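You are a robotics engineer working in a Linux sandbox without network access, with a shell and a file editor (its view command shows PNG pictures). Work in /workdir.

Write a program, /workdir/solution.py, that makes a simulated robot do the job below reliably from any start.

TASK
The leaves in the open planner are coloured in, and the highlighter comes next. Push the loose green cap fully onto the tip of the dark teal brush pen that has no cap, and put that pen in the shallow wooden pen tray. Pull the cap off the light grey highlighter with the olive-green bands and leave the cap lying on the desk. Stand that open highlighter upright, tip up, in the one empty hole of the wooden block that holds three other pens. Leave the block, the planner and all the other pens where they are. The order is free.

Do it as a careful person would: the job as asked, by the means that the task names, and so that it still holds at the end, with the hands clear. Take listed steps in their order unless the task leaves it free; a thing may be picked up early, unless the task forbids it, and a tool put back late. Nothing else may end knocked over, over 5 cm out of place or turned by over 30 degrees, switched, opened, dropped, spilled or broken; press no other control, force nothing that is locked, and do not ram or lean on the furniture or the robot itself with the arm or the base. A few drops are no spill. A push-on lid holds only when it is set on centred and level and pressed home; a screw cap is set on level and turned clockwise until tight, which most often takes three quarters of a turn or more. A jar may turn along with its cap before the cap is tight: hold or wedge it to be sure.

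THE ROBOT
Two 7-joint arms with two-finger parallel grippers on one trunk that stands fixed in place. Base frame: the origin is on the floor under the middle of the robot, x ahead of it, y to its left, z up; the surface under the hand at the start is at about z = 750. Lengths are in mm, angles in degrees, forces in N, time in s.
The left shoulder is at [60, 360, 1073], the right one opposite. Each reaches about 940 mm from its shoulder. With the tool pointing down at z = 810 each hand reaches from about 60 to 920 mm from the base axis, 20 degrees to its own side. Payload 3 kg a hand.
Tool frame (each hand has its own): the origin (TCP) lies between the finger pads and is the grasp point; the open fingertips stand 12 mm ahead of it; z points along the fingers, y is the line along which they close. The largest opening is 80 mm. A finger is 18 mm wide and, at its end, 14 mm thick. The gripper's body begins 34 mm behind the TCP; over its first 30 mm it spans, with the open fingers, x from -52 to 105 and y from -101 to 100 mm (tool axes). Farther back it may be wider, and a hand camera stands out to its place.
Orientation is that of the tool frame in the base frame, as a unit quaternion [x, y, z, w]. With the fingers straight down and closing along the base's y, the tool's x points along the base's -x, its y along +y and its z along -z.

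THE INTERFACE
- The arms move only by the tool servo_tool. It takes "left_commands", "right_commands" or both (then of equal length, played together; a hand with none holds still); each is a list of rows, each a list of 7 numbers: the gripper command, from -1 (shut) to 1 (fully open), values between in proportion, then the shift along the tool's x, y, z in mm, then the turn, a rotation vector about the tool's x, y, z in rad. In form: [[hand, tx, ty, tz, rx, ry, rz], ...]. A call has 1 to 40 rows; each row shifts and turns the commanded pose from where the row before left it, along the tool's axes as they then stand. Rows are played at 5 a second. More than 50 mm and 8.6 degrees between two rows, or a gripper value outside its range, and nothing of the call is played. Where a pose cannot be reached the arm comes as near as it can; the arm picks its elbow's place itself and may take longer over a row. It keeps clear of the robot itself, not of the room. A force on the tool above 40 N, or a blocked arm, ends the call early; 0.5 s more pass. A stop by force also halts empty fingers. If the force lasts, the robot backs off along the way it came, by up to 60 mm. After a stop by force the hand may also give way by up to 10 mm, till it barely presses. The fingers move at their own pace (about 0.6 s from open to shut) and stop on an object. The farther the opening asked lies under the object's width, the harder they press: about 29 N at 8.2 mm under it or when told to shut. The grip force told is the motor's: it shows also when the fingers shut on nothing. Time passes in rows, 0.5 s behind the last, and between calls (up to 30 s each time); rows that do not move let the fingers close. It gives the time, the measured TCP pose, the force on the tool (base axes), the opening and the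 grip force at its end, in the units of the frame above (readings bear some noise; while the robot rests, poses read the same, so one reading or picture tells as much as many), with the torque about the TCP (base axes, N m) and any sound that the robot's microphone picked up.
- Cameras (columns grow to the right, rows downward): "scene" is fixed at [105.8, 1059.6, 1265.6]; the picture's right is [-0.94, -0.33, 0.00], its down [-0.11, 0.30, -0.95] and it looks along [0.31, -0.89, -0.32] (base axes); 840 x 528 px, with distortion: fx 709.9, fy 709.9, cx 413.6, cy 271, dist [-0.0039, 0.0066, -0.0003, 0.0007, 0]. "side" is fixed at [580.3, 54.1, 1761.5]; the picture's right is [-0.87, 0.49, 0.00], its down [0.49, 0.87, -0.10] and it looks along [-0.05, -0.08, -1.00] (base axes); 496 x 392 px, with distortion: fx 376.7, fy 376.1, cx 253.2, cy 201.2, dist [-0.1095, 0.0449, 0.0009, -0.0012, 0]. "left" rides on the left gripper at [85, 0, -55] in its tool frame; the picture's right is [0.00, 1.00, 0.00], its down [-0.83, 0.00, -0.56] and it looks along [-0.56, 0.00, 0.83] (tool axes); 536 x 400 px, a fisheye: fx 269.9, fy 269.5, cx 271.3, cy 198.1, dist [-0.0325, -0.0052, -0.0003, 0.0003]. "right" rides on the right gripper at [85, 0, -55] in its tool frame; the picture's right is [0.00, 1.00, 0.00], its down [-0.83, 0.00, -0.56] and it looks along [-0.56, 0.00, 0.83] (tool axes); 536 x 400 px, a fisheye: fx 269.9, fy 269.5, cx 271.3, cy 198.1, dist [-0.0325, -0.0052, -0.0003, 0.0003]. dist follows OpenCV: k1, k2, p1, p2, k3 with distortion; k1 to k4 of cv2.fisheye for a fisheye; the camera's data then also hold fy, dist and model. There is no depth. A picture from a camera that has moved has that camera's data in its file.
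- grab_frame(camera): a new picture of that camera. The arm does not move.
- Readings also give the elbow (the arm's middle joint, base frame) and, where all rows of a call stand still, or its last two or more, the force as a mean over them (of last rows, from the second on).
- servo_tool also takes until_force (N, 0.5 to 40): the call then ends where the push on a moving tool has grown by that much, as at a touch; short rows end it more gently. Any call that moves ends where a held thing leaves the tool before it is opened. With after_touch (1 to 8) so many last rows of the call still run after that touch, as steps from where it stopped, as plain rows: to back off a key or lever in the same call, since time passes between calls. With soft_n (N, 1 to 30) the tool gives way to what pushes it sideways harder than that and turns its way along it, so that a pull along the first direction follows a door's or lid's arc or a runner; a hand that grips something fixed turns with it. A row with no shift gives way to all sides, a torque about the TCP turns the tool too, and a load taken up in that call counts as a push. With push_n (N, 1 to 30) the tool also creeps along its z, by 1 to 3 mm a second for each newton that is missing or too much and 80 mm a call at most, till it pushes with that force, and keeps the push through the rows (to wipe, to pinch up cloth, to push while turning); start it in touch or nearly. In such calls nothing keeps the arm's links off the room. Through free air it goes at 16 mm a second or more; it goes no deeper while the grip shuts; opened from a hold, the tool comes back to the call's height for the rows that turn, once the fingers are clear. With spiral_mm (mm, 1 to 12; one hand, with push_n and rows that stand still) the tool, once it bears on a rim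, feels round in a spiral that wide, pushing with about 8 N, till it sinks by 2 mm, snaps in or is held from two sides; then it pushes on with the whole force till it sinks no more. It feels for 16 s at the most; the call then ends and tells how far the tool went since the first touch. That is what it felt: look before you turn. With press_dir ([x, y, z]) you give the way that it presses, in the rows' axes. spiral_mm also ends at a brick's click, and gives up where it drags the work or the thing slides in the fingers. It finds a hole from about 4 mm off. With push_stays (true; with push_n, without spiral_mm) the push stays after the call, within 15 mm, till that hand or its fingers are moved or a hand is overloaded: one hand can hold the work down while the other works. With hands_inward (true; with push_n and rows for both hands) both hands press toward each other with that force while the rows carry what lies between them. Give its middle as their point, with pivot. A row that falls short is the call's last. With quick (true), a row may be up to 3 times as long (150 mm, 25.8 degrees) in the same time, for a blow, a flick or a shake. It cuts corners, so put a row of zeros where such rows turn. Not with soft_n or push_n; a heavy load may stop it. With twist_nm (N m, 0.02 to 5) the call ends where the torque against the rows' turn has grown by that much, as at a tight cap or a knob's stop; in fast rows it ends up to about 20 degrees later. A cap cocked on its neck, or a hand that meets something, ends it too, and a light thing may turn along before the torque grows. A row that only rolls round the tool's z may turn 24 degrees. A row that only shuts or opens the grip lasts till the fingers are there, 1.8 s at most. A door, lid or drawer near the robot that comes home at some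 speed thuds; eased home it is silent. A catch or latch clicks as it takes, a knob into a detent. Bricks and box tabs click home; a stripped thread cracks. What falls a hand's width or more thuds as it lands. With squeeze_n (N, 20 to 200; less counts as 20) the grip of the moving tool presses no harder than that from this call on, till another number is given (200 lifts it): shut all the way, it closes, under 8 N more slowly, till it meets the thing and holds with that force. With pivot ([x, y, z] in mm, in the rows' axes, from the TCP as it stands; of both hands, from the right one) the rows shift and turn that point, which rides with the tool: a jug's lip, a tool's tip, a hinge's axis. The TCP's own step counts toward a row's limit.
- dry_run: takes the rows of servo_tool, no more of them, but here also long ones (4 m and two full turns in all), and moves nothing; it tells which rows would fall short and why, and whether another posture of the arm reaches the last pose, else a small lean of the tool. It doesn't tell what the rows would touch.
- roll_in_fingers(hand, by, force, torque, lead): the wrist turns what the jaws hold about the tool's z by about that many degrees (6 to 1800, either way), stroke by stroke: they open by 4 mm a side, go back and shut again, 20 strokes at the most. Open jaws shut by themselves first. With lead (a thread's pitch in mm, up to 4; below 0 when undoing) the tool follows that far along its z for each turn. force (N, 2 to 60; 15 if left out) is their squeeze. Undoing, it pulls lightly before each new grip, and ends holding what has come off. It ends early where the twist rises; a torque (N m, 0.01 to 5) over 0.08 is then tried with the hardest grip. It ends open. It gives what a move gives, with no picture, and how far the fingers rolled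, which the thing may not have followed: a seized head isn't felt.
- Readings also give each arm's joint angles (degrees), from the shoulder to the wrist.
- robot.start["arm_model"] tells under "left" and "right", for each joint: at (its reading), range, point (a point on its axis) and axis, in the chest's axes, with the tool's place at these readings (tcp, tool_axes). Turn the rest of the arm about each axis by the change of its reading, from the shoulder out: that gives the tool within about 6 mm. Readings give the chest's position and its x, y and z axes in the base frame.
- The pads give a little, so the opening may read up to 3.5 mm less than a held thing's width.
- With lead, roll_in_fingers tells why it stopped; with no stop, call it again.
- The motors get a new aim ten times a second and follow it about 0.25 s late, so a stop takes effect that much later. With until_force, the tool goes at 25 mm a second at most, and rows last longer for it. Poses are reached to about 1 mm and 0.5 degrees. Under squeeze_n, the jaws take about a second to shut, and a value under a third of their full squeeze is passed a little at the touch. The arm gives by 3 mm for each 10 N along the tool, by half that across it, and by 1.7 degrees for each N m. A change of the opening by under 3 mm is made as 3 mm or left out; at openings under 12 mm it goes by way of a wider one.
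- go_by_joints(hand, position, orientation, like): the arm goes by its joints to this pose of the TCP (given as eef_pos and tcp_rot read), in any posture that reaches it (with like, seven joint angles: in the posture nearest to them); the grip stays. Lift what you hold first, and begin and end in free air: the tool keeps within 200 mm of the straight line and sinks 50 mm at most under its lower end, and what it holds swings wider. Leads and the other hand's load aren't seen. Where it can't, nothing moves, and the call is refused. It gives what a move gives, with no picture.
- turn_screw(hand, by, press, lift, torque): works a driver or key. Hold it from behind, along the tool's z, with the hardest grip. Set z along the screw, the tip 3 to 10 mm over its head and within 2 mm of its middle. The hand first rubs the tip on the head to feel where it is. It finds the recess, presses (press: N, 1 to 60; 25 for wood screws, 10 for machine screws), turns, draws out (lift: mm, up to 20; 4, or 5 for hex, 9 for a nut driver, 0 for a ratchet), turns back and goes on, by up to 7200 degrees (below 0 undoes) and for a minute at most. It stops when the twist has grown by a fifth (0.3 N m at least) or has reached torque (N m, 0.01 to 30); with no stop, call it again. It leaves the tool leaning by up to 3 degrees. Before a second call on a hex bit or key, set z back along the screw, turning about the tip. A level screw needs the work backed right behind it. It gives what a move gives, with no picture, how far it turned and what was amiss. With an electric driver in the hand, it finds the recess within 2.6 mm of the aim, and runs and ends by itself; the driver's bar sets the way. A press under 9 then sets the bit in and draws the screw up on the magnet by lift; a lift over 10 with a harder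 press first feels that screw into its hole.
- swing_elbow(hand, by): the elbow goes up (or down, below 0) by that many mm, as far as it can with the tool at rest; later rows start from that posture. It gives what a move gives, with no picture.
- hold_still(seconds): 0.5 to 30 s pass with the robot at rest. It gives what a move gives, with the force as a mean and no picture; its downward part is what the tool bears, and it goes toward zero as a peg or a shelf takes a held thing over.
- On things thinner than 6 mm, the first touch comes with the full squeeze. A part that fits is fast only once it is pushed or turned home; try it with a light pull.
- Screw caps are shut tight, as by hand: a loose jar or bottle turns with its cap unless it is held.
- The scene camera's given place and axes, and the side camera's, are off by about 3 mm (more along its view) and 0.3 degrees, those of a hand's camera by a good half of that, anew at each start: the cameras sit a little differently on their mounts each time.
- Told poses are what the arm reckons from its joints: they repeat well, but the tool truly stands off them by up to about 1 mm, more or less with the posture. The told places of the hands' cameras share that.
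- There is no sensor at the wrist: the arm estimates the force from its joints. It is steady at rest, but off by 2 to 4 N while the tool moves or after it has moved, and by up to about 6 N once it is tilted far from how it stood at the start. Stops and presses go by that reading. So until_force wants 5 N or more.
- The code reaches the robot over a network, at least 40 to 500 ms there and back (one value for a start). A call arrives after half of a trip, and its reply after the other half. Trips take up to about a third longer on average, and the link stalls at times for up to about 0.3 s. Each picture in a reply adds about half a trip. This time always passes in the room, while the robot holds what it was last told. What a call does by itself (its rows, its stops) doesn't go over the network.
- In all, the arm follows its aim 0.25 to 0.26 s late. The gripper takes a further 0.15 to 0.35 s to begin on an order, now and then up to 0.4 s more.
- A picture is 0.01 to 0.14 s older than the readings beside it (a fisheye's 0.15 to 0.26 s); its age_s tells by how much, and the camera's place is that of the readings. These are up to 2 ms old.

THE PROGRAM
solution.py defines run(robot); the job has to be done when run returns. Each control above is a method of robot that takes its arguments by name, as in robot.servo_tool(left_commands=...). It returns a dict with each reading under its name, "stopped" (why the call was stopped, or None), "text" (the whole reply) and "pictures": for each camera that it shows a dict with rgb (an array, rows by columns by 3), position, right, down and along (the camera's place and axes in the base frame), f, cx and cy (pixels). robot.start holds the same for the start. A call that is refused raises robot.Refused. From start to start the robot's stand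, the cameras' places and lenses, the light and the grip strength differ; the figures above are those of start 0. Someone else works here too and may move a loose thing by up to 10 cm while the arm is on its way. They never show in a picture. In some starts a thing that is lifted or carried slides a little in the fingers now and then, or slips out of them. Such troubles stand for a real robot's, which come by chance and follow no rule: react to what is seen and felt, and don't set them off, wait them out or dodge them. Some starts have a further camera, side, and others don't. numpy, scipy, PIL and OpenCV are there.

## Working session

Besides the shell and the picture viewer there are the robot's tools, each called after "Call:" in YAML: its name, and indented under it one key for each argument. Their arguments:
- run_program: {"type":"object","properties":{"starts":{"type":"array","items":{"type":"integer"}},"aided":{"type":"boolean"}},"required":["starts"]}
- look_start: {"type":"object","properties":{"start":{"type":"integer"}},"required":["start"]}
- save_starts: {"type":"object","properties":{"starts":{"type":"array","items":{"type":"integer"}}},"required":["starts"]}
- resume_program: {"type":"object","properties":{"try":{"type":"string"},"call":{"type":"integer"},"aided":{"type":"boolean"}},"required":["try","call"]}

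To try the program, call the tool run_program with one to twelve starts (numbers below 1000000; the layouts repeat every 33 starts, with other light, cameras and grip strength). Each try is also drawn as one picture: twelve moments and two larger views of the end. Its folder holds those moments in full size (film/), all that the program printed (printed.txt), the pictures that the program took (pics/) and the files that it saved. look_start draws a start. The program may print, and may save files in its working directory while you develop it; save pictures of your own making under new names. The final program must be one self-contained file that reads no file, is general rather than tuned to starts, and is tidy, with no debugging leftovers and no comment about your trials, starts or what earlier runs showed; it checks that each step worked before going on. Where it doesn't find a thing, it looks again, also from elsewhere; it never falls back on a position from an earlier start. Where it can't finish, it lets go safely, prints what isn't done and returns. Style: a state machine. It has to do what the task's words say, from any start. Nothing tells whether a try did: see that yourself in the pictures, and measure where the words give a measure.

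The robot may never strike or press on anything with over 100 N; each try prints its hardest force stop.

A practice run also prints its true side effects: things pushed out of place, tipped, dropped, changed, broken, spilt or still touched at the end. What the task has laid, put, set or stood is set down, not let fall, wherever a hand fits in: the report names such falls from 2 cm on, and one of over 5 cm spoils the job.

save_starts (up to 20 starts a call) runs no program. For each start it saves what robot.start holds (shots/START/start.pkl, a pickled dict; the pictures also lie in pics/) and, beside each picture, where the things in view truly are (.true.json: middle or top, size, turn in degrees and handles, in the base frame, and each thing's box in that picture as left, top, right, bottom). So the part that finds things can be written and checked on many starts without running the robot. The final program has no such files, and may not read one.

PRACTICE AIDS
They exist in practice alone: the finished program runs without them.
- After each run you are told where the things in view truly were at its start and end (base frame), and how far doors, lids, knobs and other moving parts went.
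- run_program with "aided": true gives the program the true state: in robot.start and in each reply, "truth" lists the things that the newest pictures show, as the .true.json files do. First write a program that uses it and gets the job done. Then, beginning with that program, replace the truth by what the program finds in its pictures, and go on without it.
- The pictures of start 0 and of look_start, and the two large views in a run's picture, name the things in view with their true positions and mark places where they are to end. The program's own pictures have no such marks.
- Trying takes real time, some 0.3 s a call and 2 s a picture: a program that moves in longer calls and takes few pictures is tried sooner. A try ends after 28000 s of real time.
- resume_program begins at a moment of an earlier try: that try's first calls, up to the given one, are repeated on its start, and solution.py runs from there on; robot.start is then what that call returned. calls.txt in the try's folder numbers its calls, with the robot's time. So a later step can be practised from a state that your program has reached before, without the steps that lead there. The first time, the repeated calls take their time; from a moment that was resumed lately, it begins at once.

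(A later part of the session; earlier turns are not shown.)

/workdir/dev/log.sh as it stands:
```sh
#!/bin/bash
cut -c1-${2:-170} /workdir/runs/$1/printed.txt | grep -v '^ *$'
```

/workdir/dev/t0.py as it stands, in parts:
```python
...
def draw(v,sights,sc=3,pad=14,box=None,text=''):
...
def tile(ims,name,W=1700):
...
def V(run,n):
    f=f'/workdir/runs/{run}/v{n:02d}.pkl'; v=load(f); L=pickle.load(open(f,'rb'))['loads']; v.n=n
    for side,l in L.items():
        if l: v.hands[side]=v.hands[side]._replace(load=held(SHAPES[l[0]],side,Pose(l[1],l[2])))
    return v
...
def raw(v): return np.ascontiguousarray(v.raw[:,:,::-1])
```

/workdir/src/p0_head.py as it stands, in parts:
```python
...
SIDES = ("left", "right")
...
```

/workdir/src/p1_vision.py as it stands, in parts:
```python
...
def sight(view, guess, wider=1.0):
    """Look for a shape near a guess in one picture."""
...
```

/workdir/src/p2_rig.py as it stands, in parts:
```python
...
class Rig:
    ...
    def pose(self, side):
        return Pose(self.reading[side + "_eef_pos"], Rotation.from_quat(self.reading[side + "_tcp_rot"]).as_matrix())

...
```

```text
truly, at the start (base frame, mm): sage brush pen middle [768.0, -104.0, 767.0], turned 13.0 degrees; pen tray top [450.0, -150.0, 755.0], turned -90.0 degrees; olive highlighter middle [418.0, 100.0, 756.0], turned -90.0 degrees; marker stand's hole top [520.0, 256.0, 754.0], turned 90.0 degrees; blush highlighter cap middle [521.0, 230.0, 872.0], turned 180.0 degrees; sepia fineliner cap middle [521.0, 204.0, 872.0], turned 180.0 degrees; black fineliner cap middle [521.0, 178.0, 872.0], turned 180.0 degrees; blush highlighter middle [520.0, 230.0, 816.0], turned 180.0 degrees; rose brush pen middle [717.0, -217.0, 755.0], turned 154.0 degrees;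 sepia fineliner middle [520.0, 204.0, 816.0], turned 180.0 degrees; black fineliner middle [520.0, 178.0, 816.0], turned 180.0 degrees; brick pen cap middle [520.0, -167.0, 761.0], turned -90.0 degrees; marker stand middle [520.0, 217.0, 779.0], turned 90.0 degrees; eraser middle [580.0, -420.0, 756.0], turned -70.0 degrees; mist pen cap middle [522.0, -147.0, 761.0], turned -90.0 degrees; rose pen cap middle [751.0, -149.0, 756.0], turned 154.0 degrees
truly, at the end (base frame, mm): sage brush pen middle [457.0, -221.0, 760.0], turned 90.0 degrees; pen tray top [450.0, -150.0, 755.0], turned -90.0 degrees; olive highlighter middle [521.0, 256.0, 816.0], turned 0.0 degrees; marker stand's hole top [520.0, 256.0, 754.0], turned 90.0 degrees; blush highlighter cap middle [521.0, 230.0, 872.0], turned 180.0 degrees; sepia fineliner cap middle [521.0, 204.0, 872.0], turned 180.0 degrees; black fineliner cap middle [521.0, 178.0, 872.0], turned 180.0 degrees; blush highlighter middle [520.0, 230.0, 816.0], turned 180.0 degrees; sepia fineliner middle [520.0, 204.0, 816.0], turned 180.0 degrees; sand brush pen middle [561.0, 330.0, 755.0], turned 90.0 degrees; ochre brush pen middle [561.0, 380.0, 755.0], turned 90.0 degrees; black fineliner middle [520.0, 178.0, 816.0], turned 180.0 degrees; eraser middle [580.0, -420.0, 756.0], turned -70.0 degrees; marker stand middle [520.0, 217.0, 779.0], turned 90.0 degrees; sand pen cap middle [485.0, 330.0, 756.0], turned 90.0 degrees; ochre pen cap middle [485.0, 380.0, 756.0], turned 90.0 degrees
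truly, parts that move: binder clip lever turns from 0 (shut) to 67 (open) degrees: 32.9 at the start, 32.3 to 34.1 on the way, 34.1 at the end; planner cover turns from 0 (shut) to 180 (open) degrees: 177.9 at the start, 177.9 to 178 on the way, 177.9 at the end; binder clip lever turns from 0 (shut) to 68 (open) degrees: 31.4 at the start, 31.4 to 31.4 on the way, 31.4 at the end; binder clip lever turns from 0 (shut) to 68 (open) degrees: 31.4 at the start, 31.4 to 31.4 on the way, 31.4 at the end; binder clip lever turns from 0 (shut) to 67 (open) degrees: 32.8 at the start, 32.1 to 32.8 on the way, 32.1 at the end
 c115 touch left True at [520.7 262.9 834.8] off [ 0.2 -0.3  5.8]
    269.2 c116 jaws left 23 22.9 0.1
    see  v37r open highlighter  0.73/1.0 [520.4 254.1 815.4] az36 el88 err[-0.6 -1.9 -0.6]
271.2 c118 WITHDRAW
                                                                                                                                                                                                                                                                                                                                                                                                                                                                                                                                                                                                                                                                                                                                                                                                                                                                                                                                                                                                                                                                                                                                                                                                                                                                                                                                                                                                                                                                                                                                                                                                                       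                                                                                                                                                                                                                                                                                                                                                                                                                                                                                                                                                                                                                                                                 
END 279.4 c120 {} ['lay_cap', 'mate', 'press', 'stand', 'stow', 'uncap', 'withdraw']

start 25: the program ran to its end; ended at 624 s after 353 calls; force stops 0; side effects: pen sage/cap was dropped, not set down; picture: runs/015_start25/film.png
truly, at the start (base frame, mm): sage brush pen middle [768.0, -104.0, 767.0], turned 13.0 degrees; pen tray top [450.0, -150.0, 755.0], turned -90.0 degrees; olive highlighter middle [418.0, 100.0, 756.0], turned -90.0 degrees; marker stand's hole top [520.0, 256.0, 754.0], turned 90.0 degrees; blush highlighter cap middle [521.0, 230.0, 872.0], turned 180.0 degrees; sepia fineliner cap middle [521.0, 204.0, 872.0], turned 180.0 degrees; black fineliner cap middle [521.0, 178.0, 872.0], turned 180.0 degrees; blush highlighter middle [520.0, 230.0, 816.0], turned 180.0 degrees; sepia fineliner middle [520.0, 204.0, 816.0], turned 180.0 degrees; brick pen cap middle [520.0, -167.0, 761.0], turned -90.0 degrees; mist pen cap middle [522.0, -147.0, 761.0], turned -90.0 degrees; cocoa pen cap middle [521.0, -126.0, 761.0], turned -90.0 degrees; brick brush pen middle [444.0, -167.0, 760.0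], turned -90.0 degrees; black fineliner middle [520.0, 178.0, 816.0], turned 180.0 degrees; mist brush pen middle [446.0, -147.0, 760.0], turned -90.0 degrees; sky pen cap middle [520.0, -106.0, 761.0], turned -90.0 degrees
truly, at the end (base frame, mm): sage brush pen middle [456.0, -220.0, 761.0], turned 91.0 degrees; pen tray top [450.0, -150.0, 755.0], turned -90.0 degrees; olive highlighter middle [520.0, 257.0, 816.0], turned 0.0 degrees; marker stand's hole top [520.0, 256.0, 754.0], turned 90.0 degrees; blush highlighter cap middle [521.0, 230.0, 872.0], turned 180.0 degrees; sepia fineliner cap middle [521.0, 204.0, 872.0], turned 180.0 degrees; black fineliner cap middle [521.0, 178.0, 872.0], turned 180.0 degrees; blush highlighter middle [520.0, 230.0, 816.0], turned 180.0 degrees; sepia fineliner middle [520.0, 204.0, 816.0], turned 180.0 degrees; sand brush pen middle [561.0, 330.0, 755.0], turned 90.0 degrees; ochre brush pen middle [561.0, 380.0, 755.0], turned 90.0 degrees; black fineliner middle [520.0, 178.0, 816.0], turned 180.0 degrees; eraser middle [580.0, -420.0, 756.0], turned -70.0 degrees; marker stand middle [520.0, 217.0, 779.0], turned 90.0 degrees; sand pen cap middle [485.0, 330.0, 756.0], turned 90.0 degrees; ochre pen cap middle [485.0, 380.0, 756.0], turned 90.0 degrees
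truly, parts that move: binder clip lever turns from 0 (shut) to 67 (open) degrees: 32.9 at the start, 32.9 to 33.9 on the way, 33.9 at the end; planner cover turns from 0 (shut) to 180 (open) degrees: 177.9 at the start, 177.9 to 178 on the way, 177.9 at the end; binder clip lever turns from 0 (shut) to 68 (open) degrees: 31.4 at the start, 31.4 to 31.4 on the way, 31.4 at the end; binder clip lever turns from 0 (shut) to 68 (open) degrees: 31.4 at the start, 31.4 to 31.4 on the way, 31.4 at the end; binder clip lever turns from 0 (shut) to 67 (open) degrees: 32.4 at the start, 32.4 to 32.4 on the way, 32.4 at the end; label printer's power key slides from 0 (shut) to 2 (open) mm: -0 at the start, -0 to -0 on the way, -0 at the end; cassette flap turns from 0 (shut) to 110 (open) degrees: -0 at the start, -0 to -0 on the way, -0 at the end; print key slides from 0 (shut) to 2 (open) mm: -0 at the start, -0 to -0 on the way, -0 at the end
t [519.  264.2 838. ] off [-0.2  0.6  6. ]
    612.8 c349 jaws left 23 22.9 0.1
    see  v70r open highlighter  0.59/1.0 [518.3 254.4 813.9] az27 el86 err[-1.7 -2.6 -2.1]
615.0 c351 WITHDRAW
                                                                                                                                                                                                                                                                                                                                                                                                                                                                                                                                                                                                                                                                                                                                                                                                                                                                                                                                                                                                                                                                                                                                                                                                                                                                                                        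                                                                                                                                                                                                                                                                                                                                                                                                                                                                                                                                                                                                                                                                                                                                                                                                                                                                                                                                                                                
END 624.0 c353 {'mate': 5, 'lay_cap': 1} ['lay_cap', 'mate', 'press', 'stand', 'stow', 'uncap', 'withdraw']
```

```bash
cd /workdir; dev/log.sh 015_start23 150 | sed -n '18,400p' | grep -v "^    scan" | head -150
```

```text
    see  v05r brush pen         0.93/1.0 [ 765.3 -146.7  762.4] az98 el3 err[-2.7  7.3 -4.6]
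    see  v06r brush pen         0.86/1.0 [ 766.  -150.2  765.1] az98 el7 err[-2.   3.8 -1.9]
    see  v07r brush pen         0.80/1.0 [ 765.5 -150.2  766. ] az98 el7 err[-2.5  3.8 -1. ]
     43.3 c16 touch right True at [ 761.4 -117.8  777.8] off [ 0.6 -0.6  3.9]
     45.1 c17 jaws right 0 8.8 41.8
    see  v08r brush pen*        0.93/0.5 [-32.6  -1.9   6.8] az0 el-3 err[-1.9  5.3 -0.8]
    fuse brush pen [-32.7  -0.4   6.4] az-0 el-2  err[-0.4  5.4 -0.3]
 46.9 c19 FETCH green cap left
    see  v09l green cap         0.98/1.0 [668.5  -2.5 765.4] az61 el-0 err[-1.5 -1.5 -1.6]
    see  v10l green cap         0.98/1.0 [669.   -3.9 767. ] az60 el2 err[-1.  -2.9 -0. ]
    see  v11l green cap         0.98/1.0 [669.6  -3.1 768.2] az61 el3 err[-0.4 -2.1  1.2]
     68.6 c29 touch left True at [671.7   0.3 776.3] off [-0.3 -0.9  5.2]
     70.4 c30 jaws left 0 11.9 41.8
    see  v12l green cap*        0.96/0.2 [-3.2  0.6  6.8] az0 el-1 err[ 0.1 -0.8  2.1]
    fuse green cap [-3.7  0.1  6.2] az0 el-1  err[-0.5 -1.   2.6]
 72.2 c32 MATE
    spot 0.0 [ 630. -130.  750.] az180 el0
    see  v13r brush pen*        0.98/0.5 [-33.4  -2.    6.5] az0 el-2 err[-1.9  1.   4.1]
    fuse brush pen [-33.1  -0.7   6.3] az0 el-2  err[-0.5  0.9  4.4]
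     87.1 c37 touch right True at [ 631.3 -135.5  877.4] off [ 0.7 -0.2 13.1]
    see  v14l green cap*        0.98/0.3 [-3.4  0.7  6.2] az-0 el2 err[-0.9  0.6  1.5]
    see  v14l brush pen*        0.87/0.1 [-33.4  -0.2   4.5] az0 el-1 err[-0.6 -0.9  3.8]
    see  v14l brush pen*        0.84/0.3 [-38.3   0.    5.7] az0 el12 err[-0.3  0.2 -1.1]
    see  v15r green cap*        0.99/0.4 [0.6 2.1 7.3] az-0 el-2 err[-2.3 -0.6  5.4]
    see  v15r brush pen*        0.91/0.5 [-32.8  -2.    5.9] az0 el-2 err[-2.3  0.6  4.4]
    fuse green cap [-1.   0.7  6.6] az-0 el-2  err[-0.8  0.1  3.8]
    fuse brush pen [-34.5  -0.5   6.3] az0 el-2  err[-0.9  0.9  2.6]
    see  v16l green cap*        0.98/0.3 [-3.3  0.7  5.7] az-0 el3 err[-0.3  1.5  1.8]
    see  v16l brush pen*        0.78/0.1 [-32.4  -0.6   5.6] az-0 el4 err[-1.   0.3  4.8]
    see  v16l brush pen*        0.78/0.1 [-41.1  -0.5   7.2] az0 el5 err[-0.8  1.6 -4. ]
    see  v17r green cap*        0.95/0.5 [ 3.1  2.2 10. ] az-0 el-3 err[-2.8 -3.   7.9]
    see  v17r brush pen*        0.96/0.5 [-32.6  -2.    5.4] az0 el-2 err[-2.4  0.1  4.6]
    fuse green cap [0.1 0.8 7.7] az0 el-3  err[-1.4 -0.6  5. ]
    fuse brush pen [-35.8  -0.4   6.4] az0 el-1  err[-0.8  1.   1.4]
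     99.1 c46 touch left True at [ 631.8 -120.2  958.4] off [ 0.8  0.2 10.6]
    103.7 c49 touch left False at [ 631.3 -117.8  947.7] off [ 0.2  0.2 -0.1]
    105.3 c50 touch left True at [ 631.8 -118.1  946.4] off [ 0.7  0.7 33.6]
    110.4 c53 touch left False at [ 631.6 -123.5  948.3] off [ 0.3 -0.1  0.4]
    112.1 c54 touch left True at [ 631.6 -124.1  946.5] off [ 0.3 -0.2 33.6]
    117.3 c57 touch left False at [ 631.3 -116.2  948.3] off [-0.1  0.1  0.5]
    121.8 c58 touch left True at [ 631.2 -116.4  922.6] off [-0.1  0.4  9.8]
    123.6 c59 jaws left 25 24.8 0.0
       heard: thud
125.2 c60 PRESS
    127.0 c61 jaws left 0 0.0 32.8
    132.6 c63 touch left False at [ 630.5 -129.1  943.9] off [ 0.1 -0.7 -0.1]
    see  v18r capped brush pen* 0.52/0.5 [-39.1  -1.6   6.5] az1 el1 err[-1.8  0.4 -1.9]
    see  v18r brush pen*        0.97/0.5 [-33.1  -2.    5.5] az0 el-2 err[-2.2 -0.4  4.1]
Trouble while trying to push the green cap home: the cap has come off the pen
138.9 c66 RECOVER
    141.1 c67 jaws left 13 13.0 0.0
144.7 c68 SURVEY green cap
160.9 c80 FETCH green cap left
    see  v27l green cap         0.91/1.0 [ 672.5 -130.6  756.5] az35 el14 err[-2.5 -1.6 -8.5]
    see  v28l green cap         0.85/1.0 [ 672.2 -131.3  760.7] az35 el21 err[-2.8 -2.3 -4.3]
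    see  v29l green cap         0.77/1.0 [ 673.2 -130.9  762.5] az35 el22 err[-1.8 -1.9 -2.5]
    185.7 c90 touch left True at [ 673.9 -130.2  775.3] off [-2.3 -1.4  8.5]
    187.5 c91 jaws left 0 11.9 42.1
    see  v30l green cap*        0.95/0.2 [-1.9  0.7  8.8] az0 el-2 err[ 0.  -0.7  1.6]
    fuse green cap [-2.3  0.1  7. ] az0 el-2  err[-1.2 -0.8  3.1]
189.3 c93 MATE
    spot 0.0 [ 624. -124.  750.] az180 el0
    191.4 c95 MOVE ERR right [ 624.3 -130.1  904.8] [ -54.7 -212.2  115. ] 89.3 [24.0, -3.0, -21.9, 129.9, -1.2, 53.2, 93.1]
    191.4 c95 MOVE ERR left [ 570.  342. 1020.] [  89.  -481.9 -178.7] 134.4 [36.6, 58.1, 11.9, 65.0, -39.0, 58.5, -81.5]
    see  v31r brush pen*        0.96/0.5 [-32.   -1.9   5.3] az0 el-3 err[-1.4  5.7  0.4]
    fuse brush pen [-33.4  -0.7   6. ] az0 el-2  err[-0.3  4.3 -0.3]
    192.6 c97 MOVE ERR right [ 624.7 -128.9  880.6] [ -55.1 -213.4  139.1] 88.0 [24.0, -3.0, -21.9, 129.9, -1.2, 53.2, 93.0]
    253.4 c104 touch right False at [ 596.1 -318.6  889.3] off [ -28.6 -189.7   24.7]
Trouble while trying to set the green cap on the brush pen: the brush pen did not meet the desk
253.4 c104 RECOVER
    257.0 c106 MOVE ERR left [ 570.  342. 1020.] [  89.3 -482.  -178.9] 125.9 [36.6, 58.2, 11.9, 64.8, -39.0, 58.5, -81.6]
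257.0 c106 MATE
    spot 0.0 [ 624. -124.  750.] az180 el0
    258.6 c108 MOVE ERR right [ 624.7 -128.9  902.6] [ -54.4 -212.5  115.1] 87.1 [-108.0, 7.8, 110.8, 130.1, -7.9, 52.8, 97.6]
    258.6 c108 MOVE ERR left [ 570.  342. 1020.] [  89.3 -482.  -178.9] 134.4 [36.6, 58.2, 11.9, 64.8, -39.0, 58.5, -81.6]
    see  v32r brush pen*        0.96/0.5 [-33.3  -1.8   5.8] az0 el-2 err[-1.4  4.4  0.3]
    fuse brush pen [-32.8  -1.    5.8] az0 el-2  err[-0.6  4.9  0.3]
    259.8 c110 MOVE ERR right [ 624.9 -128.5  880. ] [ -54.6 -212.9  137.7] 86.7 [-108.0, 7.8, 110.8, 130.1, -7.9, 52.8, 97.6]
    317.9 c117 touch right False at [ 592.8 -334.3  907.2] off [ -32.1 -205.8   43.2]
Trouble while trying to set the green cap on the brush pen: the brush pen did not meet the desk
317.9 c117 RECOVER
    321.1 c119 MOVE ERR left [ 570.  342. 1020.] [  89.3 -482.2 -178.9] 125.9 [36.6, 58.2, 11.9, 64.8, -39.0, 58.6, -81.6]
321.1 c119 MATE
    spot 0.0 [ 624. -124.  750.] az180 el0
    322.8 c121 MOVE ERR right [ 624.9 -128.5  902. ] [ -54.3 -214.4  117.4] 87.7 [-108.5, 7.5, 111.5, 129.6, -8.5, 53.7, 98.2]
    322.8 c121 MOVE ERR left [ 570.  342. 1020.] [  89.3 -482.2 -178.9] 134.4 [36.6, 58.2, 11.9, 64.8, -39.0, 58.6, -81.6]
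    see  v33r brush pen*        0.96/0.5 [-32.1  -1.9   4.8] az0 el-2 err[-1.3  6.   0.6]
    fuse brush pen [-32.2  -1.1   5.5] az0 el-3  err[-0.6  5.9 -0.2]
    323.9 c123 MOVE ERR right [ 625.1 -128.   879.5] [ -54.5 -214.9  139.9] 87.3 [-108.5, 7.5, 111.5, 129.6, -8.5, 53.7, 98.2]
    382.6 c130 touch right False at [ 592.6 -337.   909. ] off [ -32.5 -209.    45.5]
Trouble while trying to set the green cap on the brush pen: the brush pen did not meet the desk
382.6 c130 RECOVER
    385.9 c132 MOVE ERR left [ 570.  342. 1020.] [  89.1 -481.8 -179. ] 125.9 [36.7, 58.0, 11.6, 65.3, -39.3, 58.1, -81.1]
385.9 c132 MATE
    spot 0.0 [ 624. -124.  750.] az180 el0
    387.5 c134 MOVE ERR right [ 625.1 -128.   901.5] [ -55.1 -215.1  118.7] 86.7 [-109.9, 8.1, 112.8, 130.2, -8.6, 53.0, 98.4]
    387.5 c134 MOVE ERR left [ 570.  342. 1020.] [  89.  -481.9 -179. ] 134.1 [37.1, 58.0, 11.3, 65.2, -39.7, 58.3, -80.7]
    see  v34r brush pen*        0.97/0.5 [-32.1  -1.8   5. ] az0 el-3 err[-1.9  5.9  0.8]
    fuse brush pen [-32.   -1.3   5.3] az0 el-3  err[-1.4  5.9  0.5]
    388.7 c136 MOVE ERR right [ 625.3 -127.8  879.3] [ -55.2 -215.2  140.9] 86.6 [-109.9, 8.1, 112.8, 130.2, -8.6, 53.0, 98.4]
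    447.6 c143 touch right False at [ 593.  -336.3  907.9] off [ -32.3 -208.5   44.6]
Trouble while trying to set the green cap on the brush pen: the brush pen did not meet the desk
447.6 c143 RECOVER
    449.4 c144 MOVE ERR right [ 570. -342. 1020.] [ 0.9 -0.5 -3. ] 1.8 [-112.1, 6.4, 114.4, 130.2, -5.2, 52.3, 95.5]
    450.2 c145 MOVE ERR left [ 570.  342. 1020.] [  89.  -482.  -178.9] 126.0 [37.2, 58.0, 11.3, 65.2, -39.7, 58.3, -80.7]
450.2 c145 MATE
    spot 0.0 [ 624. -124.  750.] az180 el0
    451.9 c147 MOVE ERR right [ 625.3 -127.8  901.3] [ -54.2 -214.3  115.4] 85.4 [-112.0, 6.3, 114.3, 130.2, -5.0, 52.3, 95.4]
    451.9 c147 MOVE ERR left [ 570.  342. 1020.] [  89.  -482.  -178.9] 134.0 [37.2, 58.0, 11.3, 65.2, -39.7, 58.3, -80.7]
    see  v35r brush pen*        0.96/0.5 [-33.2  -1.8   5.6] az0 el-2 err[-1.6  4.9  0. ]
    fuse brush pen [-32.4  -1.4   5.3] az0 el-2  err[-1.2  5.7  0.4]
    453.0 c149 MOVE ERR right [ 625.4 -127.9  879.5] [ -54.2 -214.2  137.2] 85.9 [-112.0, 6.3, 114.3, 130.2, -5.0, 52.3, 95.4]
    511.1 c156 touch right False at [ 593.7 -331.9  905.2] off [ -31.7 -204.    41.7]
Trouble while trying to set the green cap on the brush pen: the brush pen did not meet the desk
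511.1 c156 RECOVER
    513.1 c157 MOVE ERR right [ 570. -342. 1020.] [ 1.7  0.4 -4.1] 2.3 [-111.2, 6.0, 113.4, 130.0, -4.1, 52.3, 95.1]
    513.9 c158 MOVE ERR left [ 570.  342. 1020.] [  89.1 -481.9 -178.9] 126.1 [37.1, 58.0, 11.3, 65.2, -39.7, 58.3, -80.7]
513.9 c158 MATE
    spot 0.0 [ 624. -124.  750.] az180 el0
    515.6 c160 MOVE ERR right [ 625.4 -127.9  901.5] [ -53.2 -213.8  114.3] 85.2 [-111.2, 5.8, 113.3, 130.0, -3.8, 52.3, 94.9]
    515.6 c160 MOVE ERR left [ 570.  342. 1020.] [  89.1 -481.9 -178.9] 134.1 [37.1, 58.0, 11.3, 65.2, -39.7, 58.3, -80.7]
    see  v36r brush pen*        0.98/0.5 [-33.2  -1.9   5.3] az0 el-1 err[-1.8  4.3  0.1]
    fuse brush pen [-32.6  -1.5   5.3] az0 el-2  err[-1.5  4.9  0.2]
    516.8 c162 MOVE ERR right [ 625.5 -128.1  879.8] [ -53.3 -213.6  136. ] 85.6 [-111.2, 5.8, 113.3, 130.0, -3.8, 52.3, 94.9]
    574.7 c169 touch right False at [ 594.4 -332.5  904.3] off [ -31.1 -204.4   40.5]
Trouble while trying to set the green cap on the brush pen: the brush pen did not meet the desk
574.7 c169 RECOVER
    577.5 c170 MOVE ERR right [ 570. -342. 1020.] [ 1.1 -0.2 -2.1] 1.5 [-115.3, 5.7, 117.6, 130.0, -4.6, 52.7, 95.4]
    578.3 c171 MOVE ERR left [ 570.  342. 1020.] [  89.  -481.9 -178.9] 126.1 [37.2, 58.0, 11.2, 65.2, -39.7, 58.3, -80.7]
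578.3 c171 MATE
    spot 0.0 [ 624. -124.  750.] az180 el0
    580.0 c173 MOVE ERR right [ 625.5 -128.1  901.8] [ -54.4 -214.1  116.1] 86.6 [-115.3, 5.7, 117.6, 130.0, -4.6, 52.7, 95.4]
    580.0 c173 MOVE ERR left [ 570.  342. 1020.] [  89.  -481.9 -178.9] 134.1 [37.2, 58.0, 11.2, 65.2, -39.7, 58.3, -80.7]
    see  v37r brush pen*        0.96/0.5 [-33.3  -1.8   5.2] az0 el-1 err[-1.8  4.6 -0.1]
    fuse brush pen [-32.4  -1.6   5. ] az0 el-2  err[-1.6  5.5  0. ]
    581.2 c175 MOVE ERR right [ 625.5 -127.8  879.6] [ -54.4 -214.4  138.3] 86.4 [-115.3, 5.7, 117.6, 130.0, -4.6, 52.7, 95.4]
    639.5 c182 touch right False at [ 594.6 -333.8  905.3] off [ -30.9 -206.    41.7]
Trouble while trying to set the green cap on the brush pen: the brush pen did not meet the desk
639.5 c182 RECOVER
    641.5 c183 MOVE ERR right [ 570. -342. 1020.] [ 1.4  0.2 -3.8] 2.1 [-114.7, 5.5, 116.9, 130.1, -3.5, 52.3, 94.3]
    642.3 c184 MOVE ERR left [ 570.  342. 1020.] [  89.  -482.1 -178.9] 126.1 [37.2, 58.0, 11.2, 65.2, -39.7, 58.3, -80.8]
642.3 c184 MATE
    spot 0.0 [ 624. -124.  750.] az180 el0
    643.9 c186 MOVE ERR right [ 625.5 -127.8  901.6] [ -54.1 -214.1  114.5] 85.6 [-114.7, 5.4, 116.8, 130.1, -3.4, 52.3, 94.2]
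    643.9 c186 MOVE ERR left [ 570.  342. 1020.] [  89.  -482.1 -178.9] 134.1 [37.2, 58.0, 11.2, 65.2, -39.7, 58.3, -80.8]
    see  v38r brush pen*        0.97/0.5 [-33.3  -1.8   5.3] az0 el-1 err[-1.3  5.   0.5]
    fuse brush pen [-32.5  -1.6   4.9] az0 el-2  err[-1.1  5.8  0.9]
    645.1 c188 MOVE ERR right [ 625.6 -127.8  879.7] [ -54.2 -214.1  136.4] 85.8 [-114.7, 5.4, 116.8, 130.1, -3.4, 52.3, 94.2]
    703.2 c195 touch right False at [ 594.4 -332.1  904.2] off [ -31.2 -204.3   40.5]
Trouble while trying to set the green cap on the brush pen: the brush pen did not meet the desk
```

```bash
cd /workdir && dev/log.sh 015_start25 150 | sed -n '18,400p' | grep -v "DRY" | head -150; dev/log.sh 015_start20 230 | grep -B6 -A14 "STOP"
```

```text
    scan v02r wooden block      0.73/1.0 [513.1 137.9 749.6] az84 el-0
  6.8 c6 FETCH brush pen right
    scan v05r brush pen         0.95/1.0 [ 765.4 -100.5  758.4] az98 el2 err[-2.6  3.5 -8.6]
    see  v05r brush pen         0.95/1.0 [ 765.5 -101.1  760.5] az98 el4 err[-2.5  2.9 -6.5]
    see  v06r brush pen         0.88/1.0 [ 766.  -104.1  761.6] az98 el6 err[-2.  -0.1 -5.4]
    see  v07r brush pen         0.80/1.0 [ 766.4 -103.3  763.5] az98 el7 err[-1.6  0.7 -3.5]
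     47.9 c16 touch right True at [761.9 -71.4 777.3] off [ 0.3 -1.   5.9]
     50.6 c17 jaws right 0 9.2 33.8
    see  v08r brush pen*        0.93/0.5 [-32.6  -1.6   6.3] az0 el-2 err[-1.9  2.5 -0.9]
    fuse brush pen [-33.1  -0.3   6.6] az0 el-2  err[-0.6  2.3 -1.2]
 52.6 c19 FETCH green cap left
    scan v09l green cap         0.97/1.0 [669.   50.5 765.1] az60 el1 err[-1.   1.5 -1.9]
    see  v09l green cap         0.97/1.0 [669.   50.6 765.7] az60 el2 err[-1.   1.6 -1.3]
    see  v10l green cap         0.98/1.0 [669.1  50.4 768.6] az61 el2 err[-0.9  1.4  1.6]
    see  v11l green cap         0.98/1.0 [669.6  51.1 769.6] az61 el3 err[-0.4  2.1  2.6]
     79.0 c29 touch left True at [672.3  55.1 774.4] off [ 0.3 -0.2  2. ]
     81.0 c30 jaws left 0 11.8 34.1
    see  v12l green cap*        0.84/0.1 [-3.7 -0.9  3.7] az-0 el-2 err[0.3 3.8 3.1]
    fuse green cap [-5.2 -0.2  5. ] az-0 el0  err[0.2 2.2 1.7]
 83.1 c32 MATE
    spot 0.0 [ 630. -130.  750.] az180 el0
    see  v13r brush pen*        0.92/0.5 [-33.4  -1.5   6.8] az0 el-1 err[-2.   1.4  1.6]
    fuse brush pen [-33.5  -0.6   6.5] az0 el-1  err[-1.1  1.1  1.5]
    100.8 c37 touch right True at [ 630.9 -135.6  874.6] off [ 0.4  0.4 10. ]
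       heard: thud
       100.8 c38 STOP stopped in row 12 (left hand): the held thing left the tool; the commanded pose is now the measured one [[0.8, -1.3, 0.2]]
Trouble while trying to set the green cap on the brush pen: the left hand has lost its load
104.0 c38 RECOVER
    106.0 c39 jaws left 13 13.0 0.0
113.5 c41 FETCH green cap left
    see  v14l green cap         0.05/1.0 [621.6   4.7 758.7] az-87 el1 err[  43.6  407.7 -286.3]
Trouble while trying to set the green cap on the brush pen: the green cap is not where it was
120.6 c43 RECOVER
125.6 c44 SURVEY green cap
       heard: thud
    scan v20r green cap         0.84/1.0 [ 773.2 -393.9  756. ] az7 el-2 err[-1.8 -0.9 -0. ]
    scan v22r green cap         0.73/1.0 [ 771.  -389.5  760.7] az3 el-6
145.1 c56 FETCH green cap left
    160.5 c58 MOVE ERR left [ 587.1 -214.9  940. ] [12.  46.8  2.8] 22.7 [29.0, 46.4, 25.8, 72.9, -31.9, 64.3, -89.3]
    scan v23l green cap         0.84/1.0 [ 775.5 -388.2  760.4] az4 el-4
    see  v23l green cap         0.86/1.0 [ 777.5 -393.5  755.2] az5 el-3
Trouble while trying to set the green cap on the brush pen: the green cap is out of the left hand's reach
160.5 c189 RECOVER
    219.0 c190 MOVE ERR left [ 570.  342. 1020.] [-0.8 -5.7 10.3] 1.9 [6.5, -4.4, -3.6, 130.5, -1.6, 52.6, 93.2]
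219.0 c190 PUT_DOWN right
    spot 0.0 [ 630. -130.  750.] az180 el0
    see  v25r brush pen*        0.93/0.5 [-34.   -1.5   6.6] az0 el-2 err[-1.6 -1.1  1.1]
    fuse brush pen [-33.9  -0.8   6.5] az0 el-2  err[-1.6 -0.3  1.2]
    spot 178.2 [ 630. -130.  750.] az120 el0
    236.4 c196 touch right True at [ 646.3 -158.9  762.2] off [-0.1  0.9  9.8]
    239.7 c198 jaws right 22 22.2 0.0
    scan v26r brush pen         0.84/1.0 [ 630.2 -127.6  752.8] az-60 el-0 err[ 2.2 -0.6 -2.2]
    see  v26r brush pen         0.84/1.0 [ 630.4 -127.9  751.8] az-60 el-1 err[ 2.4 -0.9 -3.2]
244.2 c201 FETCH green cap right
    scan v27r green cap         0.90/1.0 [ 776.6 -390.2  752.7] az8 el2 err[ 1.6  2.8 -3.3]
    see  v27r green cap         0.91/1.0 [ 776.1 -390.2  750.5] az8 el-0 err[ 1.1  2.8 -5.5]
    see  v28r green cap         0.73/1.0 [ 775.5 -389.8  752.4] az11 el-1 err[ 0.5  3.2 -3.6]
    see  v29r green cap         0.61/1.0 [ 775.2 -388.8  753.1] az8 el0 err[ 0.2  4.2 -2.9]
    262.9 c210 touch right True at [ 780.3 -387.8  762.1] off [0.2 0.3 6.3]
    265.2 c211 jaws right 0 11.8 33.3
    see  v30r green cap*        0.94/0.2 [-2.9 -1.5  5.6] az-0 el1 err[ 1.8  2.2 -1.1]
    fuse green cap [-3.4 -0.3  5.6] az-0 el1  err[ 1.5  1.  -1.1]
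267.3 c213 PUT_DOWN right
    spot 0.0 [ 597. -139.  750.] az180 el0
    see  v32r green cap*        0.56/0.4 [-6.3 -1.7  8. ] az-0 el7 err[-2.4 -1.  -2.4]
    see  v32r green cap*        0.53/0.5 [-6.8 -1.6  8.1] az-0 el10 err[-1.9 -0.9 -2.6]
    spot 47.6 [ 657. -109.  750.] az120 el0
    289.1 c219 touch right True at [ 658.9 -112.1  762.7] off [0.4 0.1 8.3]
    292.4 c221 jaws right 24 23.5 0.1
    scan v33r green cap         0.97/1.0 [ 653.4 -106.7  753.4] az-60 el1 err[ 2.4 -0.7 -2.6]
    see  v33r green cap         0.96/1.0 [ 653.3 -106.5  752.8] az-60 el1 err[ 2.3 -0.5 -3.2]
297.0 c224 FETCH brush pen right
    scan v34r brush pen         0.83/1.0 [ 630.4 -127.6  754. ] az-60 el-0 err[ 2.4 -0.6 -1. ]
    scan v34r brush pen         0.73/1.0 [ 624.9 -117.9  755.1] az120 el0 err[-3.1  9.1  0.1]
    see  v34r brush pen         0.83/1.0 [ 630.9 -128.4  751.9] az-60 el-3 err[ 2.9 -1.4 -3.1]
    see  v35r brush pen         0.91/1.0 [ 629.7 -126.1  751.3] az-60 el-1 err[ 1.7  0.9 -3.7]
    see  v36r brush pen         0.91/1.0 [ 630.2 -128.1  754.2] az-60 el-0 err[ 2.2 -1.1 -0.8]
    315.0 c233 touch right True at [ 647.3 -157.4  762.1] off [0.1 0.2 4. ]
    317.0 c234 jaws right 0 9.2 33.6
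    see  v37r brush pen*        0.91/0.5 [-33.3  -1.4   7.4] az-0 el-1 err[ 2.4 -0.7 -0.9]
    fuse brush pen [-34.1  -0.3   7. ] az-0 el0  err[ 1.  -0.5 -0.5]
319.1 c236 FETCH green cap left
    scan v38l green cap         0.94/1.0 [ 651.9 -106.6  755.8] az-59 el2 err[ 0.9 -0.6 -0.2]
    see  v38l green cap         0.93/1.0 [ 651.  -105.3  751.1] az-59 el1 err[-0.   0.7 -4.9]
    see  v39l green cap         0.93/1.0 [ 651.8 -105.8  756. ] az-59 el0 err[ 0.8  0.2 -0. ]
    see  v40l green cap         0.74/1.0 [ 652.  -106.7  757.4] az-59 el1 err[ 1.  -0.7  1.4]
    353.5 c247 touch left True at [ 655.  -111.1  761.2] off [ 0.5 -0.2  1.1]
    355.5 c248 jaws left 0 11.8 33.9
    see  v41l green cap*        0.88/0.1 [-4.5 -0.8  2.2] az-0 el-3 err[ 1.2 -1.4  2.1]
    fuse green cap [-6.5 -0.2  4.5] az-0 el1  err[-0.4  0.  -0.3]
357.6 c250 MATE
    spot 0.0 [ 624. -130.  750.] az180 el0
    372.8 c252 MOVE ERR left [ 570.  342. 1020.] [-2.7  0.  -0.9] 0.3 [-12.7, 21.1, -10.7, 120.7, 74.3, 106.8, 35.3]
    see  v42r brush pen*        0.92/0.5 [-33.8  -1.5   6.9] az0 el-0 err[-1.7  0.2  1.3]
    fuse brush pen [-33.9  -0.5   6.9] az0 el-0  err[-0.8  0.2  1.2]
    378.4 c255 touch right True at [ 625.  -136.9  874.7] off [ 0.5 -0.1  9.8]
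    see  v43l green cap*        0.80/0.0 [-7.  -0.7  0.9] az-0 el-2 err[ 0.6  1.5 -1.4]
    see  v43l green cap*        0.87/0.1 [-1.5 -0.9  4.8] az-0 el-15 err[ 0.8 -2.3  4.2]
    see  v43l brush pen*        0.90/0.0 [-32.    0.5   5.7] az0 el-1 err[ 0.8 -1.7  2.8]
    see  v43l brush pen*        0.82/0.2 [-35.    0.6   7.2] az0 el18 err[ 0.9 -0.2 -0.3]
    see  v44r green cap*        0.90/0.5 [-4.   1.1  1.2] az0 el2 err[-1.2  1.3  1.6]
    see  v44r brush pen*        0.97/0.5 [-33.6  -1.5   7. ] az0 el-0 err[-1.2 -0.4  1.1]
    fuse brush pen [-34.   -0.5   6.8] az0 el-1  err[-0.1 -0.6  0.7]
    fuse green cap [-4.4  0.   3.8] az-0 el1  err[-0.1 -1.3  1.2]
    see  v45l green cap*        0.87/0.0 [-7.1 -0.8  2.2] az0 el-6 err[ 0.2  0.1 -1.5]
    see  v45l green cap*        0.92/0.1 [-1.4 -0.9  5.5] az-0 el-18 err[ 0.3 -3.2  4.2]
    see  v45l brush pen*        0.81/0.0 [-32.8   0.6   6.7] az0 el5 err[ 0.9 -0.6  2. ]
    see  v45l brush pen*        0.82/0.1 [-30.4   0.7   6.8] az0 el6 err[ 1.  -0.5  4.4]
    see  v46r green cap*        0.88/0.6 [-3.9  0.8  2.9] az0 el1 err[-1.5 -0.7  1.7]
    see  v46r brush pen*        0.97/0.5 [-33.7  -1.5   7.4] az0 el-1 err[-1.2  0.1  1.1]
    fuse brush pen [-34.   -0.5   6.7] az0 el-1  err[-0.2 -0.6  0.8]
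    fuse green cap [-4.3 -0.1  3.8] az-0 el1  err[-0.5 -1.5  1.3]
    393.8 c264 touch left False at [ 623.8 -128.   950.9] off [-0.1  0.2 -0.4]
    399.6 c265 touch left True at [ 623.9 -128.1  921.9] off [ 0.  -0.4  5.6]
    401.8 c266 jaws left 24 24.1 0.2
403.7 c267 PRESS
    405.8 c268 jaws left 0 0.0 25.9
    411.6 c270 touch left True at [ 623.8 -131.1  947.8] off [-0.3  0.   4.4]
       heard: snap
    415.2 c271 touch left True at [ 623.9 -131.   946.6] off [ 0.1  0.1 26.8]
    422.0 c273 MOVE ERR left [ 570.  342. 1020.] [-1.2 -1.4  3.1] 0.2 [-14.1, 20.5, -8.9, 120.5, 74.0, 106.0, 36.3]
    see  v47r capped brush pen* 0.84/0.5 [-33.3  -1.5   8.7] az0 el-1 err[-2.1  2.   1.4]
    see  v47r brush pen*        0.53/0.5 [-34.   -1.7   5.6] az-1 el-8 err[-2.4 -1.2  0.7]
422.0 c274 STOW
    scan v48r pen tray          0.85/0.9 [ 447.3 -152.1  749.4] az-0 el-0
    scan v48r pen tray          0.85/0.9 [ 447.3 -152.1  749.4] az180 el0
    see  v48r pen tray          0.85/0.9 [ 447.3 -152.1  749.4] az180 el0
    see  v49r pen tray          0.82/0.7 [ 447.7 -151.8  749. ] az-180 el-0
    see  v49r capped brush pen* 0.91/0.5 [-32.6  -1.5   7. ] az0 el-2 err[-3.5 -1.4 -0.4]
    fuse pen tray [ 447.8 -150.8  749.4] az-180 el0 
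    fuse capped brush pen [-33.1  -0.7   7.3] az0 el-1  err[-3.  -0.6 -0.7]
    443.4 c280 touch right True at [ 419.9 -221.   768.4] off [0.5 0.2 8.8]
    447.0 c282 jaws right 22 22.2 0.0
    scan v50r capped brush pen  0.89/1.0 [ 454.  -222.   764.5] az-179 el-2 err[-2.  -2.   3.5]
    see  v50r capped brush pen  0.89/1.0 [ 454.  -222.   764.7] az-179 el-2 err[-2.  -2.   3.7]
451.5 c285 FETCH highlighter left
    scan v51l highlighter       0.93/1.0 [415.1  99.8 757.7] az180 el1 err[-2.9 -0.2  1.7]
    scan v51l highlighter       0.65/1.0 [371.2  99.5 760.5] az-1 el-2 err[-46.8  -0.5   4.5]
    see  v51l highlighter       0.93/1.0 [415.1  99.8 757.6] az180 el1 err[-2.9 -0.2  1.6]
    see  v52l highlighter       0.91/1.0 [414.5  99.6 759. ] az180 el0 err[-3.5 -0.4  3. ]
    see  v53l highlighter       0.86/1.0 [414.7  99.6 759.1] az180 el0 err[-3.3 -0.4  3.1]
    481.0 c295 touch left False at [396.4  99.5 762.3] off [-0.3 -0.2 -0.4]
    483.2 c296 jaws left 0 9.8 33.6
    see  v54l highlighter*      0.92/0.4 [-18.5  -0.9   3.5] az0 el-0 err[-2.8 -0.4  3.2]
    fuse highlighter [-18.5  -0.2   3.3] az0 el-0  err[-2.8  0.3  3.4]
485.3 c298 UNCAP
    spot 0.0 [ 630. -130.  750.] az180 el0
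    see  v55l highlighter*      0.86/0.4 [-19.6  -0.7   3.4] az-0 el-0 err[-0.   4.5  2.1]
    see  v56r highlighter*      0.61/0.7 [-20.4   1.9   6.8] az-0 el-1 err[-2.6  1.1  1.2]
    fuse highlighter [-19.8   0.    4.4] az-0 el-1  err[-0.7  3.5  1.8]
150.9 c67 FETCH highlighter left
    scan v22l highlighter       0.92/1.0 [416.   98.3 757.4] az180 el0 err[-2.  -1.7  1.4]
    see  v22l highlighter       0.92/1.0 [415.9  98.3 757.5] az180 el0 err[-2.1 -1.7  1.5]
    see  v23l highlighter       0.91/1.0 [415.2  98.6 758.2] az-180 el0 err[-2.8 -1.4  2.2]
    see  v24l highlighter       0.84/1.0 [415.6  98.6 758.4] az-180 el0 err[-2.4 -1.4  2.4]
    176.7 c77 touch left False at [397.8  98.2 762.5] off [ 0.1 -0.3  0.6]
       176.7 c78 STOP stopped in row 1 (left hand): the force on the tool passed its limit at 40 N (the readings are from after the stop); the commanded pose is now the measured one [[0.6, -0.9, 0.5]]
    177.8 c78 jaws left 0 11.0 2.5
Trouble while trying to pull the cap off the highlighter: the left hand has lost its load
179.6 c79 RECOVER
    181.4 c80 jaws left 13 12.9 0.1
186.1 c81 FETCH highlighter left
    scan v25l highlighter       0.92/1.0 [416.5  97.1 756.9] az180 el1 err[-2.5 -0.9  0.9]
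    see  v25l highlighter       0.92/1.0 [416.5  97.  756.8] az180 el1 err[-2.5 -1.   0.8]
    see  v26l highlighter       0.92/1.0 [416.3  96.6 758.5] az180 el1 err[-2.7 -1.4  2.5]
    see  v27l highlighter       0.83/1.0 [416.4  96.4 758.4] az-180 el0 err[-2.6 -1.6  2.4]
    202.8 c90 touch left False at [399.1  96.6 762.6] off [0.7 0.2 0.6]
    204.6 c91 jaws left 0 10.1 27.4
    see  v28l highlighter*      0.93/0.5 [-17.7  -1.8   4.3] az0 el-0 err[-2.6 -1.5  2.6]
    fuse highlighter [-17.6  -0.4   4.3] az0 el-0  err[-2.7 -0.1  2.7]
206.4 c93 UNCAP
```

```bash
cd /workdir && cat > dev/t16.py <<'E'
exec(open('/workdir/dev/t0.py').read())
ims=[]
for n in (14,15,16,17):
    v=V('015_start23',n)
    ss=[sight(v,v.hands[s].load) for s in SIDES]
    print(n,[(round(s.score,2),s.pose.place) for s in ss],[v.hands[s].pose.place for s in SIDES],[ (k,v.T[k]['centre']) for k in v.T if k.startswith('sage')])
    ims.append(draw(v,ss,3,box=(170,20,380,330)))
ims.append(raw(V('015_start23',18)))
tile(ims,'a',W=2600)
E
python3 dev/t16.py; sed -n '90,100p' runs/015_start23/calls.txt | cut -c1-400; ls runs/015_start23 | head -5
```

```text
14 [(np.float64(0.92), array([-2.69, -0.46,  7.02])), (np.float64(0.87), array([-33.81,   0.86,   4.37]))] [array([629.9, -99.3, 974.9]), array([ 630.5, -135.5,  877.3])] [('sage brush pen', [631.0, -131.0, 840.0]), ('sage pen cap', [630.0, -106.0, 970.0])]
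15 [(np.float64(0.99), array([-0.53,  1.15,  7.82])), (np.float64(0.95), array([-34.18,  -1.05,   6.47]))] [array([629.9, -99.3, 974.9]), array([ 630.5, -135.5,  877.3])] [('sage brush pen', [631.0, -131.0, 840.0]), ('sage pen cap', [630.0, -106.0, 970.0])]
16 [(np.float64(0.94), array([-2.56, -0.35,  7.01])), (np.float64(0.85), array([-32.3 ,   0.12,   5.17]))] [array([ 630.4, -123.9,  963.3]), array([ 630.5, -135.5,  877.3])] [('sage brush pen', [631.0, -131.0, 840.0]), ('sage pen cap', [630.0, -131.0, 958.0])]
17 [(np.float64(0.9), array([ 2.08,  1.08, 10.53])), (np.float64(0.96), array([-33.62,  -0.87,   5.38]))] [array([ 630.4, -123.9,  963.3]), array([ 630.5, -135.5,  877.3])] [('sage brush pen', [631.0, -131.0, 840.0]), ('sage pen cap', [631.0, -131.0, 958.0])]
90 185.7 s servo_tool
91 187.5 s servo_tool
92 189.3 s servo_tool
93 189.4 s grab_frame
94 190.6 s servo_tool
95 191.4 s servo_tool
96 191.5 s grab_frame
97 192.6 s servo_tool
98 201.2 s servo_tool
99 209.8 s servo_tool
100 218.4 s servo_tool
calls.txt
film
film.png
pics
printed.txt
```

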